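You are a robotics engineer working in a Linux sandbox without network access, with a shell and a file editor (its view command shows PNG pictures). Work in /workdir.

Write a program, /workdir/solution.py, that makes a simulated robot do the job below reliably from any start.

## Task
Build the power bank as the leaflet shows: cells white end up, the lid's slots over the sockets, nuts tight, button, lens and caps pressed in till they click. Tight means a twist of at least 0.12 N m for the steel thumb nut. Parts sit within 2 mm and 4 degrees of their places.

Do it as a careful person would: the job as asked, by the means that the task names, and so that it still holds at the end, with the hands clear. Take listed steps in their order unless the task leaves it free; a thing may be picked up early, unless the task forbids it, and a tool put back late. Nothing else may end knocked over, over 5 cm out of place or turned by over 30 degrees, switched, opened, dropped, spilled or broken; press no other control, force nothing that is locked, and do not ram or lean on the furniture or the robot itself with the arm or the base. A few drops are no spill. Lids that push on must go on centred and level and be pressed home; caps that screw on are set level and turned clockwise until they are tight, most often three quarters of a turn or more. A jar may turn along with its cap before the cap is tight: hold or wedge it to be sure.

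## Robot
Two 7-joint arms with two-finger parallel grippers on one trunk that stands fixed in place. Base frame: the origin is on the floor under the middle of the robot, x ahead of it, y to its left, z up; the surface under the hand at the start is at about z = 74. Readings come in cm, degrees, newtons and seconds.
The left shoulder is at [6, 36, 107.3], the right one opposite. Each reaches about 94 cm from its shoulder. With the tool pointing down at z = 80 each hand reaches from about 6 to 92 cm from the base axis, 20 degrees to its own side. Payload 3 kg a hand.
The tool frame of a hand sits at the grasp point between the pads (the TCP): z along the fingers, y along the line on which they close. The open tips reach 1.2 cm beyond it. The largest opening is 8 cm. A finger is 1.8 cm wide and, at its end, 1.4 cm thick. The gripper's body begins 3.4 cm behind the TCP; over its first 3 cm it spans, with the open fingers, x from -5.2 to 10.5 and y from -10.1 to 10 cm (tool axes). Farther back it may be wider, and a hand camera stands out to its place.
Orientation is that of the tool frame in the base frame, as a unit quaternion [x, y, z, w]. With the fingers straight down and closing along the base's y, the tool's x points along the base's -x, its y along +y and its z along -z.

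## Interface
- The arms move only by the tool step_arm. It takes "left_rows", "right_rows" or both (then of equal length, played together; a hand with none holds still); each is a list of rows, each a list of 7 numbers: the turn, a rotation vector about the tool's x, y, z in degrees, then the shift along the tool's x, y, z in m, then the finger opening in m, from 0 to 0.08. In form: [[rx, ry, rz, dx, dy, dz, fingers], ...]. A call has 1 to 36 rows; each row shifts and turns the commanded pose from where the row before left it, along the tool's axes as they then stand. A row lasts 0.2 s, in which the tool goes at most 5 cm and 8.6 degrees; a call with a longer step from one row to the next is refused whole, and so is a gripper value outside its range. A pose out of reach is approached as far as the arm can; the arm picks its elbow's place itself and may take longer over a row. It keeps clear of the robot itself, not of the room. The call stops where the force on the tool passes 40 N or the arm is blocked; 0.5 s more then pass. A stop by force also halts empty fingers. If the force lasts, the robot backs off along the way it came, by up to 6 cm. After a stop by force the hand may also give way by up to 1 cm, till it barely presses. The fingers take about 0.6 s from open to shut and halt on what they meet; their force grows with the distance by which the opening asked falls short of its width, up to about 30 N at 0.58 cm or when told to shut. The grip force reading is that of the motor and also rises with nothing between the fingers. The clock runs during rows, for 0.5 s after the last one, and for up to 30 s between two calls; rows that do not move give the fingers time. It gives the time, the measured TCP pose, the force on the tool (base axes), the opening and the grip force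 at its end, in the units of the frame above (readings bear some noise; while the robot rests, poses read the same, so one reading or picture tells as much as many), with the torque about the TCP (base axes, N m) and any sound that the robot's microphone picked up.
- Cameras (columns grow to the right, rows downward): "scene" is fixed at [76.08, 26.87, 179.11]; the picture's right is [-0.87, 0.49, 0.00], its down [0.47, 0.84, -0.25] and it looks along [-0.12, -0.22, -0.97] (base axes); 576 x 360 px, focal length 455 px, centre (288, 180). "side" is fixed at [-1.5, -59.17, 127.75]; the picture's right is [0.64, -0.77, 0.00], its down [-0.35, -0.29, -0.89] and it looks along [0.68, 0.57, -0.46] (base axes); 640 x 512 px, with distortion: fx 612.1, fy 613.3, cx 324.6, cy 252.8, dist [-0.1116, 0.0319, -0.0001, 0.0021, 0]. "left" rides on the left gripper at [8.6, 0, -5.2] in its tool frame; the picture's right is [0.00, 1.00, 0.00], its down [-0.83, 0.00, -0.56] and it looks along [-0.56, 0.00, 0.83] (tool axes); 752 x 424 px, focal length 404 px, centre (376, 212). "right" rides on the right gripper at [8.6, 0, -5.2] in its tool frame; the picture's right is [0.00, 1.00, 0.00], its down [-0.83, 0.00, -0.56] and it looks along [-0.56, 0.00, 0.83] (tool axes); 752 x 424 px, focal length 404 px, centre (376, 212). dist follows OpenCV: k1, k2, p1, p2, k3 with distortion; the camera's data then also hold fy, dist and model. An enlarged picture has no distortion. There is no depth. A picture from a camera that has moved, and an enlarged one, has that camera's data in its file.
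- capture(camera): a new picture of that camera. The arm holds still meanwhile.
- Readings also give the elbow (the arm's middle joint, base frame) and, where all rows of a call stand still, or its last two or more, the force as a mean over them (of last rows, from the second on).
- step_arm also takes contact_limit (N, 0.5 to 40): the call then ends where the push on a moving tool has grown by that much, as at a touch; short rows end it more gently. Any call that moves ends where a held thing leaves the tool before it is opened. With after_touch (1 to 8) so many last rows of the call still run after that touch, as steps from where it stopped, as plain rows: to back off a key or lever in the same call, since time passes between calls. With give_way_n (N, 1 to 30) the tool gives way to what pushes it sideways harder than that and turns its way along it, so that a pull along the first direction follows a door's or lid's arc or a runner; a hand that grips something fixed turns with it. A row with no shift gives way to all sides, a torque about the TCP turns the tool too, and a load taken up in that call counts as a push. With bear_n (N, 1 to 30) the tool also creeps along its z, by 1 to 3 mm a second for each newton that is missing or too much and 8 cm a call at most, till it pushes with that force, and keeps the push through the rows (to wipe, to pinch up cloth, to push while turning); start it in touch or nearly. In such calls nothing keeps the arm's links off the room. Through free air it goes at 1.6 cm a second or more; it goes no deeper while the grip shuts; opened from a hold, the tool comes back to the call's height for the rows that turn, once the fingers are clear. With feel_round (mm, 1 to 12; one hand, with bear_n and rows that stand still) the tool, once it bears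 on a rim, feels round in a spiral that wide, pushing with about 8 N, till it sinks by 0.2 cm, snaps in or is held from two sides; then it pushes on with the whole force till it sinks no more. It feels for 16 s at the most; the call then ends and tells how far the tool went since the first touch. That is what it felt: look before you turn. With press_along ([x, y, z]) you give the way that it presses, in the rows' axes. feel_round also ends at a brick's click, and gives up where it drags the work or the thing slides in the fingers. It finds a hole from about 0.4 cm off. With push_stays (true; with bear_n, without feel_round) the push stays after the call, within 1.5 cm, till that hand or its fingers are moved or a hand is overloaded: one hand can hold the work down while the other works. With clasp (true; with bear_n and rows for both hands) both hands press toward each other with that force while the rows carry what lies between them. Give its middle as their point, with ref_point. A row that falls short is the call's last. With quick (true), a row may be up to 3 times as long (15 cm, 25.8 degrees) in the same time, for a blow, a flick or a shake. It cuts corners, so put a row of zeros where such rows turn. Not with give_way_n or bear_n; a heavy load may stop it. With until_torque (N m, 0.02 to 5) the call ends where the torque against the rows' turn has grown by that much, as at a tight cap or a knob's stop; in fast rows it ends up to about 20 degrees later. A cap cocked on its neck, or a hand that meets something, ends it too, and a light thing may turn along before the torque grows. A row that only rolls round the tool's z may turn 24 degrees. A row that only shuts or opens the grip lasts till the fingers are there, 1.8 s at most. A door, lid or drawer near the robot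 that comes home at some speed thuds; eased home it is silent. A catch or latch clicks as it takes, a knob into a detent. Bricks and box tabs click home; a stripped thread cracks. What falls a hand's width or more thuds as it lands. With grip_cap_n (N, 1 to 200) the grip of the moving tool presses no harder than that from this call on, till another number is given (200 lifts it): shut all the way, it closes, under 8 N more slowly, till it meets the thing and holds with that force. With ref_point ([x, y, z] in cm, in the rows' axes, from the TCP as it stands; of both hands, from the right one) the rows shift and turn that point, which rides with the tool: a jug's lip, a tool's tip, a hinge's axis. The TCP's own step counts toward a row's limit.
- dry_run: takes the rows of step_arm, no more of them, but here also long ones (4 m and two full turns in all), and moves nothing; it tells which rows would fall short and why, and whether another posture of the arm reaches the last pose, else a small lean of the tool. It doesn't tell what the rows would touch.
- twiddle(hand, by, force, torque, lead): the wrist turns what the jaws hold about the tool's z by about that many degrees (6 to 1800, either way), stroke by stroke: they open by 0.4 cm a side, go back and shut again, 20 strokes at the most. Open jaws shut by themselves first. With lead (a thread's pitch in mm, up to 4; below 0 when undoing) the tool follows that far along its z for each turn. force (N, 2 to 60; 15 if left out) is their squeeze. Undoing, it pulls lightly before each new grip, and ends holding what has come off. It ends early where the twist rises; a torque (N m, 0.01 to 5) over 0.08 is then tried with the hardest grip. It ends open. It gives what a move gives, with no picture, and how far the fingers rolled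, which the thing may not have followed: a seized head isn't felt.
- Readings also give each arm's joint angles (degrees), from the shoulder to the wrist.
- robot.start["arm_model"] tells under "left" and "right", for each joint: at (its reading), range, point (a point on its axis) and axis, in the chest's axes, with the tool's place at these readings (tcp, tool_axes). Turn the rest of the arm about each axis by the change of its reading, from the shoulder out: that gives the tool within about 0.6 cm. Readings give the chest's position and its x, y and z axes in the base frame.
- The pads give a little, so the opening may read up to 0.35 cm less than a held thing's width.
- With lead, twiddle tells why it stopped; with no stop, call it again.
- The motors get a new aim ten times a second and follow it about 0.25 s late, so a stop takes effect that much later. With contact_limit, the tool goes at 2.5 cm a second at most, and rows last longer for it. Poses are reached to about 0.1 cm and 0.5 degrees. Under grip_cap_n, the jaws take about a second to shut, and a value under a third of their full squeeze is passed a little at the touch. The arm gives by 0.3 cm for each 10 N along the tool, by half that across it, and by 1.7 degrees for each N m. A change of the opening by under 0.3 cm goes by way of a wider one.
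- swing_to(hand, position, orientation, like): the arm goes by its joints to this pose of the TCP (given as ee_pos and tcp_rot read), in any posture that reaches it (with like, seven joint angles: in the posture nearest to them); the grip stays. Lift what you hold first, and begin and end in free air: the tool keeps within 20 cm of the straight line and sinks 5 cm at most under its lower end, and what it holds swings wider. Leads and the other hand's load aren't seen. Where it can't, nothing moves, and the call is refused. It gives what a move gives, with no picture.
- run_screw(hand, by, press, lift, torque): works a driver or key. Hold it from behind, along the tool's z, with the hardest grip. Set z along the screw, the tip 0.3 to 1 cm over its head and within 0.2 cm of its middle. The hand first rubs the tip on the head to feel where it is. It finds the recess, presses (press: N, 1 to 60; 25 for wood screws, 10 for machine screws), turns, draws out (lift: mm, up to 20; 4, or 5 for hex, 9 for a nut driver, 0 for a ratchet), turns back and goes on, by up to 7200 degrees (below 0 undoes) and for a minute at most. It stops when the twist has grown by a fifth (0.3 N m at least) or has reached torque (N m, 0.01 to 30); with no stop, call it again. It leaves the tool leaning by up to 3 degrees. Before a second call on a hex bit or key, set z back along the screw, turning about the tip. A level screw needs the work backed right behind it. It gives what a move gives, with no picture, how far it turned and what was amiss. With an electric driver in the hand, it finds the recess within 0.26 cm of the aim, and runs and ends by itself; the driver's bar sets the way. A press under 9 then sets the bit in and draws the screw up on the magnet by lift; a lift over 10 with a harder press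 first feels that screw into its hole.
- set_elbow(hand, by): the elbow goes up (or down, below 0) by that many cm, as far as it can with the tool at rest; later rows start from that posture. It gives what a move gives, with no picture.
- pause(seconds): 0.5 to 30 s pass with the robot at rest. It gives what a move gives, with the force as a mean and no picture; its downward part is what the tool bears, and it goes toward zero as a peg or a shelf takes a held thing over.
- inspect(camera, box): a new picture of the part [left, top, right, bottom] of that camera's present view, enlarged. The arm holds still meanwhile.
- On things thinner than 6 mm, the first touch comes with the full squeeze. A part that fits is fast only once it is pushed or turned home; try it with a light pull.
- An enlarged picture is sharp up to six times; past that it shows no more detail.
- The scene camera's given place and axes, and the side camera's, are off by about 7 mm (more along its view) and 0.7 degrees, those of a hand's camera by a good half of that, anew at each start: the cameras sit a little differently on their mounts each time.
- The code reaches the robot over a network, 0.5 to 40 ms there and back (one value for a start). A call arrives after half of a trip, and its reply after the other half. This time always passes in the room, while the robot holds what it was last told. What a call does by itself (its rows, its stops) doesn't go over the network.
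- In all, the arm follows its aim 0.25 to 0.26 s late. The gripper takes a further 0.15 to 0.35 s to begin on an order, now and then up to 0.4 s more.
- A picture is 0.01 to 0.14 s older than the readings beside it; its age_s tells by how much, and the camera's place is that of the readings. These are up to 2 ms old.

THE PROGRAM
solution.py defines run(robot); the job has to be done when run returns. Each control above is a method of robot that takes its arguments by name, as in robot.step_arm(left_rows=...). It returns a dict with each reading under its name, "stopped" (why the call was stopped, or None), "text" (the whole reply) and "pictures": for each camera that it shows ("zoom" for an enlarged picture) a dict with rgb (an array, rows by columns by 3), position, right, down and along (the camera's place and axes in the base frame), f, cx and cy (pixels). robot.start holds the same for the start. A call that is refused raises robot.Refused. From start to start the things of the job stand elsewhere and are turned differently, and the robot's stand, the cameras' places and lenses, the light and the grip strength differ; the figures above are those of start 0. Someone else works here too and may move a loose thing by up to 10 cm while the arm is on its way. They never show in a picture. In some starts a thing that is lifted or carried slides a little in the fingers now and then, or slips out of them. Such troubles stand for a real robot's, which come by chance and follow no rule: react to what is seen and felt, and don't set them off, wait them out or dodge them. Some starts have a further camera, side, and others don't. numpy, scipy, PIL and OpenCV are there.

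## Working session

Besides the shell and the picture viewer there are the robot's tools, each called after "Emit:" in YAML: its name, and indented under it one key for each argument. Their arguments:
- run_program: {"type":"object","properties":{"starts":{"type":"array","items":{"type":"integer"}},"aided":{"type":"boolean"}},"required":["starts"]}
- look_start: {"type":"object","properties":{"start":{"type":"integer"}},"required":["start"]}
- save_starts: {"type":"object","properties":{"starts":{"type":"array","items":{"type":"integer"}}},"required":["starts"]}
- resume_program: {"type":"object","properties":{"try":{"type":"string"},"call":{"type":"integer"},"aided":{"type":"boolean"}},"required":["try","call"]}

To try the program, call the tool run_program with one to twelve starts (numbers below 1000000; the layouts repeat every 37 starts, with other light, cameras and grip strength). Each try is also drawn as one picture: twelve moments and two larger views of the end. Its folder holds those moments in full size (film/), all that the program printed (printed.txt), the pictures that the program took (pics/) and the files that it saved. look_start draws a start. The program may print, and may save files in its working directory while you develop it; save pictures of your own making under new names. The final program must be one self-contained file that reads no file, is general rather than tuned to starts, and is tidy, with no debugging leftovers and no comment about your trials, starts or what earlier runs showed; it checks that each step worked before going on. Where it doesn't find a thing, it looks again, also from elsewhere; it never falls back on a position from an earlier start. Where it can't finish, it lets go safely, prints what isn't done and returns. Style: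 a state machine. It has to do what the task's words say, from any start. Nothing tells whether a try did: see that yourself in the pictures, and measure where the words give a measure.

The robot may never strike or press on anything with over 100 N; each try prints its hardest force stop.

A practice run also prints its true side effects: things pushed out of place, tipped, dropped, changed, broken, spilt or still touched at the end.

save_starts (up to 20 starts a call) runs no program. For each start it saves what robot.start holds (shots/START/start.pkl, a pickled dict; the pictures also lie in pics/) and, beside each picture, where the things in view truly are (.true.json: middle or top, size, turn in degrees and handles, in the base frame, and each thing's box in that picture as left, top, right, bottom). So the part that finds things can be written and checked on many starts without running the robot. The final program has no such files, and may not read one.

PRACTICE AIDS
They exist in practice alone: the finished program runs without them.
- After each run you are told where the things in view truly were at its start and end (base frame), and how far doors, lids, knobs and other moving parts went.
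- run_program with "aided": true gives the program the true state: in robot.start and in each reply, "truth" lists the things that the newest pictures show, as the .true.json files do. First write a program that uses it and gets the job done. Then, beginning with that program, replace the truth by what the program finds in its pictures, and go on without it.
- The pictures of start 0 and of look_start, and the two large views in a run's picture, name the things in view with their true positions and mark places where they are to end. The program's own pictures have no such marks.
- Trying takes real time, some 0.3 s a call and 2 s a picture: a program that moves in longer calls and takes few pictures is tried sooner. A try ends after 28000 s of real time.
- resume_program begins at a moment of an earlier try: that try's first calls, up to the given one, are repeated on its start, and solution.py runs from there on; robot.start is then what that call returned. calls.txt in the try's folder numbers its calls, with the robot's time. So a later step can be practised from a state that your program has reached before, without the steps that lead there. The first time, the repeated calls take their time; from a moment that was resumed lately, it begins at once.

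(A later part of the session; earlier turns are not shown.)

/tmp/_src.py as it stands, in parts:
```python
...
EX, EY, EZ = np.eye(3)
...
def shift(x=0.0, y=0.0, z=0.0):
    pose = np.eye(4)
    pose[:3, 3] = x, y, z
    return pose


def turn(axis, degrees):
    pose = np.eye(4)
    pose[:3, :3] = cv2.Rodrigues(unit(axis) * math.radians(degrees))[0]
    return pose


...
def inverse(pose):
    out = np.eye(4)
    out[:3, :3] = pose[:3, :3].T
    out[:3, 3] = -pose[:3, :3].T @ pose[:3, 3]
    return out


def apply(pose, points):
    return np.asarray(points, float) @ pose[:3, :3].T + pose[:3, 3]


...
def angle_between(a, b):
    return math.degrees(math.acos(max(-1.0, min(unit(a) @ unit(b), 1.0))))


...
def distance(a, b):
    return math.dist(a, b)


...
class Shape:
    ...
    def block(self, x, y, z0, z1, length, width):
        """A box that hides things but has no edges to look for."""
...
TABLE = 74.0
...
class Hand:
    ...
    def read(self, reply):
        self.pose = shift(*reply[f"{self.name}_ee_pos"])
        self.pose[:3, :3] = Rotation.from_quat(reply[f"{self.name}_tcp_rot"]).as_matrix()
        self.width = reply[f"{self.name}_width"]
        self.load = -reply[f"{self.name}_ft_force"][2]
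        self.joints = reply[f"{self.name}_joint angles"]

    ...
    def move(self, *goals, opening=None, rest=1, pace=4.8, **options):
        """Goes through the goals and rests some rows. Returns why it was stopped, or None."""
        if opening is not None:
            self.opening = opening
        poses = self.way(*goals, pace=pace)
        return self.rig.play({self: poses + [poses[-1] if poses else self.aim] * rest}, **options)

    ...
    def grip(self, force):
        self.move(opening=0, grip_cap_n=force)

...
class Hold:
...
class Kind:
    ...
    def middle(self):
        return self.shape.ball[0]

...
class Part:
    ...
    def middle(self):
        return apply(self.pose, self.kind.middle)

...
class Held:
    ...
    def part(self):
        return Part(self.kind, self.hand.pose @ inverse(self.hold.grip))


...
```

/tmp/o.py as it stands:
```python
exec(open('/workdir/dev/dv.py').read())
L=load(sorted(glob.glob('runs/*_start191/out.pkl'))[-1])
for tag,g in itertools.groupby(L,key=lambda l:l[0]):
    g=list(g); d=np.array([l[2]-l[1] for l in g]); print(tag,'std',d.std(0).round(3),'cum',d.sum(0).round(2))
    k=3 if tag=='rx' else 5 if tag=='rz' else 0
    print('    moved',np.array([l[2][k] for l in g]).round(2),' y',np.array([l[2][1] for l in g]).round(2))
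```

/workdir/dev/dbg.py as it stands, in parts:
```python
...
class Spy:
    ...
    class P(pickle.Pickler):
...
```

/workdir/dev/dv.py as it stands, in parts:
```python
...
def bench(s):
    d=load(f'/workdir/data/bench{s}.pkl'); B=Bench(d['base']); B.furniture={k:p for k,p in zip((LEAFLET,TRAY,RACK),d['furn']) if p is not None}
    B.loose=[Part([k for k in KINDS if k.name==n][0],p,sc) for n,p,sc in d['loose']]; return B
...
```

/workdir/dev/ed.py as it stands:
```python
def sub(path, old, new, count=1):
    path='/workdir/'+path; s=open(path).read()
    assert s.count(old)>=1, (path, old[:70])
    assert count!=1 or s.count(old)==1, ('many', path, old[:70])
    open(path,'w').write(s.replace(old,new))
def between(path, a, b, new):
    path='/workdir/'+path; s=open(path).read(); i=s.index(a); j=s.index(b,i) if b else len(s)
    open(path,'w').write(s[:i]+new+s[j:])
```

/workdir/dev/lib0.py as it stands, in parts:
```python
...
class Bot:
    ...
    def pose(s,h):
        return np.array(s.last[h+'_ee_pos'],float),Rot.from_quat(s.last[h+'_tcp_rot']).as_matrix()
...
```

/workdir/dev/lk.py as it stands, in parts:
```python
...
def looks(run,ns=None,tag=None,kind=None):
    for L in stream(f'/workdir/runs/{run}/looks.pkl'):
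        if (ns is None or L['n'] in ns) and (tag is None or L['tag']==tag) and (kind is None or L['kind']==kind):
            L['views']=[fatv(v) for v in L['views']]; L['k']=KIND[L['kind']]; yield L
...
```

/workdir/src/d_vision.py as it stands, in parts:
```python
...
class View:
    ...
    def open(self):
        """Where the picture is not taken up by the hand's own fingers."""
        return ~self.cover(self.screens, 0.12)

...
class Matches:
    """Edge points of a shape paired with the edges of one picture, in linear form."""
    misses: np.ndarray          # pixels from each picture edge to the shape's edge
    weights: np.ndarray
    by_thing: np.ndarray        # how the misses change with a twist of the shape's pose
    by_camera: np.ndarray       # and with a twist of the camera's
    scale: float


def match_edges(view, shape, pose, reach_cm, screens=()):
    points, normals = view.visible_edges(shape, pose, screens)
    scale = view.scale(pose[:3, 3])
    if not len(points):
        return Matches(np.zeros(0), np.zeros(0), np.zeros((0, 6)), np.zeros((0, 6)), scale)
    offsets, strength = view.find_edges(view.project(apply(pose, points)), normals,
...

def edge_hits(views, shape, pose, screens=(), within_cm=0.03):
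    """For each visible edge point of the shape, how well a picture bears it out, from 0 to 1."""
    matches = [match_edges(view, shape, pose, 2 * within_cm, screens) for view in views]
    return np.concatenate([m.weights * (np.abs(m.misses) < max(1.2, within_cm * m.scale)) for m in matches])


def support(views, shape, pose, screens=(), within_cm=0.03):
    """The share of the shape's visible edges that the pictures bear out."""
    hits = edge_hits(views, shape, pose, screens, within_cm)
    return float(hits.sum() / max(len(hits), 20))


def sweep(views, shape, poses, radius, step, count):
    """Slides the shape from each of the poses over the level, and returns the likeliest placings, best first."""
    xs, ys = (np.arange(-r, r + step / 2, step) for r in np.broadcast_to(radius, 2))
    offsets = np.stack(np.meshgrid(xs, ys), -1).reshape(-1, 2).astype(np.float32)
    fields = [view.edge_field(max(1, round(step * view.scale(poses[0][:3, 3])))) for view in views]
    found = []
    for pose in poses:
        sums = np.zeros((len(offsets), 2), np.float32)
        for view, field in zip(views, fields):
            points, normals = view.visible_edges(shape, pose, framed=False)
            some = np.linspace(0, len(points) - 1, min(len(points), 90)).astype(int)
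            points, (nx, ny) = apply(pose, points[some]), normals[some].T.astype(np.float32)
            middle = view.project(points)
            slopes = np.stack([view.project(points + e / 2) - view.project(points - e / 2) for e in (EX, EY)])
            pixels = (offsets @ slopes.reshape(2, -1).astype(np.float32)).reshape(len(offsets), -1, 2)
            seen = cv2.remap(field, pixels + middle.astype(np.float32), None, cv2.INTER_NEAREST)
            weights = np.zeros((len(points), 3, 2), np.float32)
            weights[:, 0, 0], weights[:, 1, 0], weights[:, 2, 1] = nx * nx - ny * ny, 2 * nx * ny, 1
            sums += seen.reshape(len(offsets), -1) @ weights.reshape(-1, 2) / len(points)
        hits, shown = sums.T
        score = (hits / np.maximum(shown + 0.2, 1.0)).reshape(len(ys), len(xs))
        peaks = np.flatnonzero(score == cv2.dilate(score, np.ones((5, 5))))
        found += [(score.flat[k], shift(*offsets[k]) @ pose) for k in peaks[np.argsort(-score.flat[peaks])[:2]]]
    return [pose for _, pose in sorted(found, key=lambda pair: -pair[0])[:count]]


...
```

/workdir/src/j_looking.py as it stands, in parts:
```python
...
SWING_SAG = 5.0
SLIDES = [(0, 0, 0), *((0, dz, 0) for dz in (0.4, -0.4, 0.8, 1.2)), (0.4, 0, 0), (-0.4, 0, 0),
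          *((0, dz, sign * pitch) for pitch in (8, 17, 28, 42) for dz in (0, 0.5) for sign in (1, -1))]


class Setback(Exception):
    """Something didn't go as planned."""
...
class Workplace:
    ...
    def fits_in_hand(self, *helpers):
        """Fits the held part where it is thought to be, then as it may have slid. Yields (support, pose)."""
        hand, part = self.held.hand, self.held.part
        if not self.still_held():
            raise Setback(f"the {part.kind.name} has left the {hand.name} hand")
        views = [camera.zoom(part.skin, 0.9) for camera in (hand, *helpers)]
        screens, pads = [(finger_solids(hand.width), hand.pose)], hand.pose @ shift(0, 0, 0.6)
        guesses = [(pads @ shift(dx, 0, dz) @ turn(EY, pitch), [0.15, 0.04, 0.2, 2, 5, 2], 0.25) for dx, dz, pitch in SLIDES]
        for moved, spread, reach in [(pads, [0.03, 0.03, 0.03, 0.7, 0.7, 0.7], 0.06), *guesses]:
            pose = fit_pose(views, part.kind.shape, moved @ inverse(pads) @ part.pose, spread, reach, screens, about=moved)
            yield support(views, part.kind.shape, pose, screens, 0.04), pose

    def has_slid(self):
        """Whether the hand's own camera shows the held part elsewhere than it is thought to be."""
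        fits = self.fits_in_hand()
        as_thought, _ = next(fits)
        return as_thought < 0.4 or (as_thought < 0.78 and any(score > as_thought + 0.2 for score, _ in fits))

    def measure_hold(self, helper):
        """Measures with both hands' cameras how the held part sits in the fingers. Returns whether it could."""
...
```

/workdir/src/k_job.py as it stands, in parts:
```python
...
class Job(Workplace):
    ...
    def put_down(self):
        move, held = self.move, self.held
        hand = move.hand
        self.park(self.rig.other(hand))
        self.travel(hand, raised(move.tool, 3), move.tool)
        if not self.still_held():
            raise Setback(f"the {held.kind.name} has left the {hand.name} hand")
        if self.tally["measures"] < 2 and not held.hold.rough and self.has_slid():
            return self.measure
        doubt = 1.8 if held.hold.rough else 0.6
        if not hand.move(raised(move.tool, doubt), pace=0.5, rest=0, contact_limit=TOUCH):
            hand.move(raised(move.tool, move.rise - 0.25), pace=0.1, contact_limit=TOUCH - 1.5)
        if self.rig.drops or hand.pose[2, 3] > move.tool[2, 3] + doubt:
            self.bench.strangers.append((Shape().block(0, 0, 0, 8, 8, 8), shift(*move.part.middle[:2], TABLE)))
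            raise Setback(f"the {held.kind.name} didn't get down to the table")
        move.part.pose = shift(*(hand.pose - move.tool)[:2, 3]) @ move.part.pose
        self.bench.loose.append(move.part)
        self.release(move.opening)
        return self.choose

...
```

View /workdir/v/a.png

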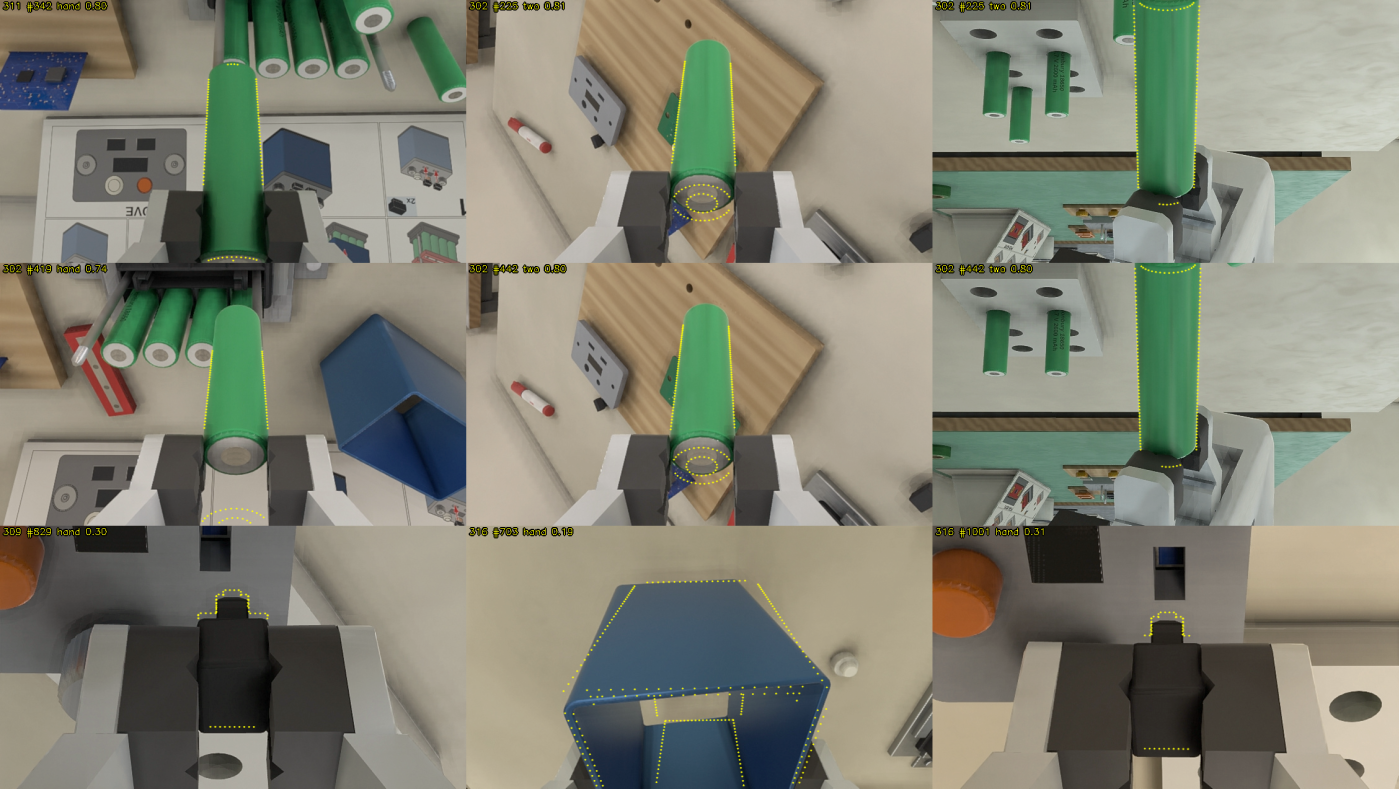

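```bash
cd /workdir && export OMP_NUM_THREADS=1; python3 - <<'E'
exec(open('dev/ed.py').read())
sub('src/d_vision.py','''    scale: float


def match_edges''','''    scale: float

    def hits(self, within_cm):
        """For each edge point, how well the picture bears it out, from 0 to 1."""
        return self.weights * (np.abs(self.misses) < max(1.2, within_cm * self.scale))


def match_edges''')
between('src/d_vision.py','def edge_hits(','def sweep(','''def edge_hits(views, shape, pose, screens=(), within_cm=0.03):
    return np.concatenate([match_edges(view, shape, pose, 2 * within_cm, screens).hits(within_cm) for view in views])


def support(views, shape, pose, screens=(), within_cm=0.03):
    """The share of the shape's visible edges that the pictures bear out."""
    hits = edge_hits(views, shape, pose, screens, within_cm)
    return float(hits.sum() / max(len(hits), 20))


def all_round_support(views, shape, pose, screens, within_cm=0.04):
    """The support, lessened where the few edges that fix the shape along one of its axes are not borne out."""
    matches = [match_edges(view, shape, pose, 2 * within_cm, screens) for view in views]
    hits = np.concatenate([m.hits(within_cm) for m in matches])
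    stakes = np.vstack([(m.by_thing[:, :3] / m.scale) ** 2 for m in matches])
    return float(0.7 * hits.sum() / max(len(hits), 20) + 0.3 * ((hits @ stakes + 0.5) / (stakes.sum(0) + 1)).min())


''')
sub('src/j_looking.py','''SLIDES = [(0, 0, 0), *((0, dz, 0) for dz in (0.4, -0.4, 0.8, 1.2)), (0.4, 0, 0), (-0.4, 0, 0),
          *((0, dz, sign * pitch) for pitch in (8, 17, 28, 42) for dz in (0, 0.5) for sign in (1, -1))]
''','''SLIDES = (0.0, 0.35, -0.35, 0.7, 1.05, 1.4, 1.75, 2.1)      # how far a part may have slid out of the fingers
SWIVELS = [shift(0.4), shift(-0.4), *(shift(0, 0, dz) @ turn(EY, sign * pitch)
                                      for pitch in (8, 17, 28, 42) for dz in (0, 0.5) for sign in (1, -1))]
''')
sub('src/j_looking.py','''        guesses = [(pads @ shift(dx, 0, dz) @ turn(EY, pitch), [0.15, 0.04, 0.2, 2, 5, 2], 0.25) for dx, dz, pitch in SLIDES]
''','''        axis = self.held.hold.grip[2, :3] * math.copysign(1, self.held.hold.grip[2, 2])
        ways = [EZ, axis] if 0.5 < axis[2] < 0.99 else [EZ]
        changes = [shift(*slide * way) for slide in SLIDES for way in ways[:2 if slide else 1]] + SWIVELS
        guesses = [(pads @ change, [0.15, 0.04, 0.2, 2, 5, 2], 0.25) for change in changes]
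''')
sub('src/j_looking.py','''            yield support(views, part.kind.shape, pose, screens, 0.04), pose''','''            yield all_round_support(views, part.kind.shape, pose, screens), pose''')
sub('src/k_job.py','''        if self.rig.drops or hand.pose[2, 3] > move.tool[2, 3] + doubt:
            self.bench.strangers.append((Shape().block(0, 0, 0, 8, 8, 8), shift(*move.part.middle[:2], TABLE)))
            raise Setback(f"the {held.kind.name} didn't get down to the table")
''','''        early = hand.pose[2, 3] > move.tool[2, 3] + doubt
        if self.rig.drops or (early and not self.bench.strangers):      # twice over, it is the part that hangs lower
            self.bench.strangers.append((Shape().block(0, 0, 0, 8, 8, 8), shift(*move.part.middle[:2], TABLE)))
            raise Setback(f"the {held.kind.name} didn't get down to the table")
        move.part.sure &= not early
''')
E
cat > /tmp/t5.py <<'E'
exec(open('/workdir/dev/lk.py').read().split("if __name__")[0])
from types import SimpleNamespace as NS
def mk(L):
    V=L['views']; W=Workplace.__new__(Workplace); h=NS(pose=V[0].tool,width=V[0].width,zoom=lambda *a:V[0],name='x')
    W.rig=NS(drops=0); W.held=Held(h,L['k'],Hold(inverse(L['before'])@h.pose,h.width,0)); return W,(NS(zoom=lambda *a:V[1]) if len(V)>1 else None)
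n=0
for run in sorted(os.listdir('runs')):
    if run<'044' or not os.path.exists(f'runs/{run}/looks.pkl'): continue
    log=open(f'runs/{run}/log.txt').read()
    for L in looks(run):
        if L['tag']=='two':
            W,o=mk(L); ok=W.measure_hold(o); P=W.held.part.pose; d=distance(apply(P,L['k'].middle),apply(L['after'],L['k'].middle))
            if not ok or d>.07 or angle_between(P[:3,2],L['after'][:3,2])>2: print(run,L['n'],L['kind'],'two',ok,'differs',round(d,2),round(angle_between(P[:3,2],L['after'][:3,2]),1),(P-L['before'])[:3,3].round(2))
        if L['tag']=='hand':
            W,_=mk(L); was='SLID' in log.split(f"look#{L['n']} hand")[1].split('\n')[1]; now=W.has_slid()
            if was!=now: print(run,L['n'],L['kind'],'hand',was,'->',now)
E
timeout 570 python3 /tmp/t5.py
```

```text
044_start302 199 cell hand False -> True
044_start302 225 cell two True differs 0.29 0.0 [-0.01 -1.07 -1.05]
044_start302 419 cell hand False -> True
044_start302 442 cell two True differs 0.31 0.0 [-0.05 -1.14 -1.02]
049_start307 931 nut two True differs 0.08 4.7 [-0.01 -0.18 -0.19]
049_start308 287 cell hand False -> True
050_start311 273 cell hand False -> True
050_start311 294 cell hand False -> True
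050_start311 342 cell hand False -> True
050_start311 427 cell two True differs 1.75 0.1 [-0.52  0.81 -0.66]
050_start311 433 cell hand False -> True
050_start311 440 cell hand False -> True
050_start311 447 cell hand False -> True
050_start313 334 cell hand False -> True
```

```bash
cd /workdir && export OMP_NUM_THREADS=1; W=150 dev/ev 050_start313 480 1260 | grep -v "hand cell\|place " | cut -c1-200| head -90
```

```text
 look#491 examine contact bar score 0.95 moved [0.75 -0.15 -0.04 11.02 178.8 0.11]
 route ('contact bar', '-y', ([52.91, 11.03, 75.08])) pickRt0y86o2.30^0.00c14.0 > put_downRt0y101o2.30^0.00c5.0
 look#494 hover contact bar score 0.99 moved [0.04 -0.01 0.01 -0. -0.04 -0.03]
!! SETBACK the contact bar lies otherwise than it was thought to
 route ('contact bar', '+y', ([52.96, 10.99, 75.14])) pickRt0y86o2.30^0.00c14.0 > put_downRt0y101o2.30^0.00c5.0
 look#497 hover contact bar score 0.99 moved [0. -0.01 0. -0.02 -0.04 -0.04]
 route ('contact bar', '+y', ([53. , 11. , 75.13])) put_downRt0y86o2.30^0.00c5.0
== #506 714s put_down contact bar(9)
 look#519 examine contact bar score 0.89 moved [-0.1 0.03 -0.07 0.38 0.51 -0.17]
 route ('contact bar', '+y', ([52.99, 11.01, 75.06])) pickRt0y86o2.30^0.00c14.0 > put_downRt0y101o2.30^0.00c5.0
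 look#522 hover contact bar score 0.92 moved [0.03 0.02 0. 0.02 -0.09 -0.04]
 route ('contact bar', '+y', ([53. , 11. , 75.1])) put_downRt0y86o2.30^0.00c5.0
== #534 753s put_down contact bar(9)
 look#547 examine contact bar score 0.96 moved [-0.11 -0.02 -0.02 -0.07 -0.32 -0.24]
 route ('contact bar', '+y', ([52.95, 11.02, 75.08])) pickRt0y86o2.30^0.00c14.0 > put_downRt0y101o2.30^0.00c5.0
 look#550 hover contact bar score 0.96 moved [0.04 -0. 0. -0. -0.11 0.09]
 route ('contact bar', '+y', ([53. , 11. , 75.11])) put_downRt0y86o2.30^0.00c5.0
== #558 788s put_down contact bar(9)
 look#571 examine contact bar score 0.99 moved [-0.07 0.03 -0.02 -0.09 -0.57 -0.04]
 route ('contact bar', '+y', ([52.94, 11.1 , 75.09])) pickRt0y86o2.30^0.00c14.1 > put_downRt0y101o2.30^0.00c5.0
 look#574 hover contact bar score 0.95 moved [0.04 -0.04 0. -0.01 -0.15 0.02]
 route ('contact bar', '+y', ([53. , 11. , 75.12])) put_downRt0y86o2.30^0.00c5.0
== #586 826s put_down contact bar(9)
 look#605 examine contact bar score 0.83 moved [-0.13 0.08 -0.04 0.21 0.74 -0.33]
 route ('contact bar', '+y', ([52.85, 11.08, 75.08])) pickRt0y86o2.30^0.00c14.0 > put_downRt0y101o2.30^0.00c5.0
 look#608 hover contact bar score 1.00 moved [0.01 -0.03 0.01 -0.01 -0. -0.2 ]
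 route ('contact bar', '+y', ([53. , 11. , 75.1])) put_downRt0y86o2.30^0.00c5.0
== #616 881s put_down contact bar(9)
 look#629 examine contact bar score 0.98 moved [-0.08 0.05 -0.06 0.07 0.16 -0.09]
 route ('contact bar', '+y', ([52.86, 11.01, 75.04])) pickRt0y86o2.30^0.00c14.0 > put_downRt0y101o2.30^0.00c5.0
 look#632 hover contact bar score 1.00 moved [0.02 -0.04 0.01 0.01 -0.01 -0.13]
 route ('contact bar', '+y', ([53. , 11. , 75.11])) put_downRt0y86o2.30^0.00c5.0
== #638 913s put_down contact bar(9)
 #640 914s step R6 52.89,11.06,10.18 err[-0.11 0.07 4.98] F[-1.1 -0.6 0.1] w0.0  @row 1: the held thing left the tool
!! SETBACK the right hand was stopped on its way: @row 1: the held thing left the tool
== #640 914s recover contact bar(9)
== #678 932s take_stock contact bar(9)
 stock cap+z@79.6,-53.0:0.96 cap+z@65.9,-8.1:0.96 lid+z@79.5,-41.0:0.95 slee+z@49.0,-5.6:0.80 nut+z@53.7,-20.2:0.77 lens-z@54.6,-48.1:0.73 nut+z@64.5,
 look#687 examine button score 0.91 moved [0.01 -0.15 0. -0. 0.01 0.01]
 look#693 examine contact bar score 0.96 moved [-0.02 -0.04 -0.01 0.01 0.01 -0.01]
 route ('contact bar', '-z', ([51.39, 11.27, 74.42])) pickLt0y-94o3.60^0.00c0.7 > hand_overRt90y-0o3.40^0.00c4.6 > carryRt0y90o3.60^0.32c0.9
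 look#701 hover contact bar score 1.00 moved [0.06 -0. 0. -0.02 0. 0.03]
 route ('contact bar', '-y', ([52. , -2. , 94.4])) hand_overRt90y0o3.40^0.00c4.6 > carryRt0y90o3.60^0.32c0.9
 look#720 two contact bar score 0.99 moved [-0.02 -0.01 -0.01 -0.19 0.2 0.29]
 as thought 0.99 True in tool [0.02 0.02 -0.02 0.37 -0.46 -0.19]
 route ('contact bar', '+z', ([75.66, -10.02, 81.44])) carryRt0y90o3.60^0.34c1.0
 look#733 hand contact bar score 0.92 moved [0. 0.03 -0.04 0.64 -0.09 0.07]
 route ('contact bar', '-z', ([89.17, -35.83, 74.43])) pickRt40y156o6.80^0.00c20.6 > put_downRt40y126o6.80^0.00c6.5
 look#748 hover contact bar score 1.00 moved [-0.01 0.02 0.02 -0.01 0.04 0.05]
!! SETBACK the right hand didn't get hold of the contact bar
== #755 1050s recover contact bar(10)
== #793 1068s take_stock contact bar(10)
 stock cap+z@79.6,-53.0:0.97 cap+z@65.9,-8.1:0.96 lid+z@79.5,-41.0:0.83 nut+z@53.7,-20.2:0.83 slee+z@49.0,-5.6:0.70 sock+z@72.5,-27.0:0.70 butt-z@87.7
 look#802 examine contact bar score 0.98 moved [0.03 -0.05 0.01 -0.01 -0.1 -0.12]
 route ('contact bar', '-z', ([92.58, -38.03, 74.44])) pickRt28y177o6.80^0.00c20.3 > put_downRt28y117o6.80^0.00c6.1
 look#805 hover contact bar score 1.00 moved [0.02 0.04 0.01 -0.02 0.06 0.1 ]
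!! SETBACK the right hand didn't get hold of the contact bar
== #811 1103s recover contact bar(10)
== #849 1124s take_stock contact bar(10)
 stock lid+z@79.5,-41.0:0.92 cap+z@79.6,-53.0:0.91 cap+z@65.9,-8.1:0.83 lens-z@54.6,-48.1:0.74 slee+z@49.0,-5.6:0.72 butt-z@87.7,-54.7:0.67 nut+z@64.5
 look#858 examine contact bar score 0.98 moved [0.04 -0.02 -0.03 0.24 -0.6 -0.45]
 route ('contact bar', '-z', ([95.39, -38.43, 74.4 ])) pickRt31y-176o4.70^0.00c21.3 > put_downRt31y124o4.70^0.00c6.2
 look#861 hover contact bar score 0.74 moved [-0.02 0.05 0.01 -0.02 0.02 0.47]
!! SETBACK the right hand didn't get hold of the contact bar
== #869 1158s recover contact bar(10)
== #907 1180s take_stock contact bar(10)
 stock cap+z@65.9,-8.1:0.97 cap+z@79.6,-53.0:0.95 lid+z@79.5,-41.0:0.93 nut+z@53.7,-20.2:0.81 nut+z@64.5,-27.9:0.77 butt-z@87.7,-54.7:0.77 lens-z@54.6
 look#916 examine contact bar score 0.90 moved [0.01 -0.13 0. 0.03 -0.05 0.1 ]
 route ('contact bar', '-z', ([97.28, -37.98, 74.43])) dragRt42y179o0.00^0.00c38.2
== #916 1196s drag contact bar(10)
 look#919 hover contact bar score 1.00 moved [0.01 -0.01 0.02 0.01 -0.01 0.01]
 look#931 examine contact bar score 0.96 moved [-0.52 -0.29 -0.02 -0.08 -0.05 0.11]
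 route ('contact bar', '-z', ([93.46, -40.2 , 74.43])) pickRt30y165o4.00^0.00c19.2 > put_downRt30y105o4.00^0.00c6.1
 look#934 hover contact bar score 1.00 moved [0.01 0.04 0.01 -0. 0.01 0.09]
 route ('contact bar', '-z', ([53. , 11. , 74.44])) put_downRt30y105o3.70^0.00c6.1
== #943 1254s put_down contact bar(10)
 look#956 examine contact bar score 0.92 moved [0.52 -0.15 -0.02 0.07 -0.02 15.24]
 route ('contact bar', '-z', ([53.4 , 10.93, 74.42])) pickLt0y-74o3.60^0.00c0.6 > hand_overRt90y0o3.40^0.00c4.6 > carryRt0y90o3.60^0.61c1.6
 look#964 hover contact bar score 1.00 moved [-0.01 0.02 0. -0.02 -0.01 -0.09]
 route ('contact bar', '-y', ([52. , -2. , 94.4])) hand_overRt90y0o3.40^0.00c4.6 > carryRt0y90o3.60^0.61c1.6
 look#983 two contact bar score 0.97 moved [0. 0.02 -0.02 -0.62 -0.16 0.27]
 as thought 0.97 True in tool [-0. 0.01 -0.03 0.62 -0.27 0.16]
 route ('contact bar', '+z', ([72.36, -10.02, 81.44])) carryRt0y90o3.60^0.62c1.7
 look#1000 hand contact bar score 0.94 moved [0.01 0.03 -0.03 0.58 -0.35 -0.05]
 route ('socket board', '+z', ([72.51, -27.02, 76.58])) pickRt0y90o6.40^0.00c0.2 > carryRt0y90o6.40^0.70c1.9
 look#1014 hover socket board score 0.92 moved [0.07 0.05 0. -0.03 -0.04 0.35]
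 route ('socket board', '+z', ([74.01, -10.02, 82.33])) carryRt0y90o6.40^0.64c1.7
 look#1023 hand socket board score 0.92 moved [-0. -0.01 0.01 0.28 -0.57 -0.24]
 route ('sleeve', '+z', ([49.05, -5.62, 77.84])) pickRt0y170o7.37^0.00c0.5 > carryRt0y90o6.87^0.00c0.8
 look#1034 hover sleeve score 0.77 moved [0.01 -0.04 -0. -0. 0.02 -0.1 ]
```

```bash
cd /workdir; ls; wc src/*; mkdir -p backup/c2215 && cp src/* backup/c2215/; cat dev/o.py
```

```text
__pycache__
backup
data
dev
pics
runs
shots
solution.py
src
start0
v
   107    309   2564 src/a_geometry.py
   156   1055   8020 src/b_shapes.py
   135    807   5754 src/c_models.py
   331   2117  17811 src/d_vision.py
   217   1245  10906 src/e_robot.py
   227   1558  11836 src/f_kinds.py
   282   1975  16465 src/g_finding.py
    96    637   5192 src/h_room.py
   387   2719  22231 src/i_plan.py
   174   1200  10159 src/j_looking.py
   452   2390  23129 src/k_job.py
  2564  16012 134067 total
C=('carry',)
DROPS={}
```

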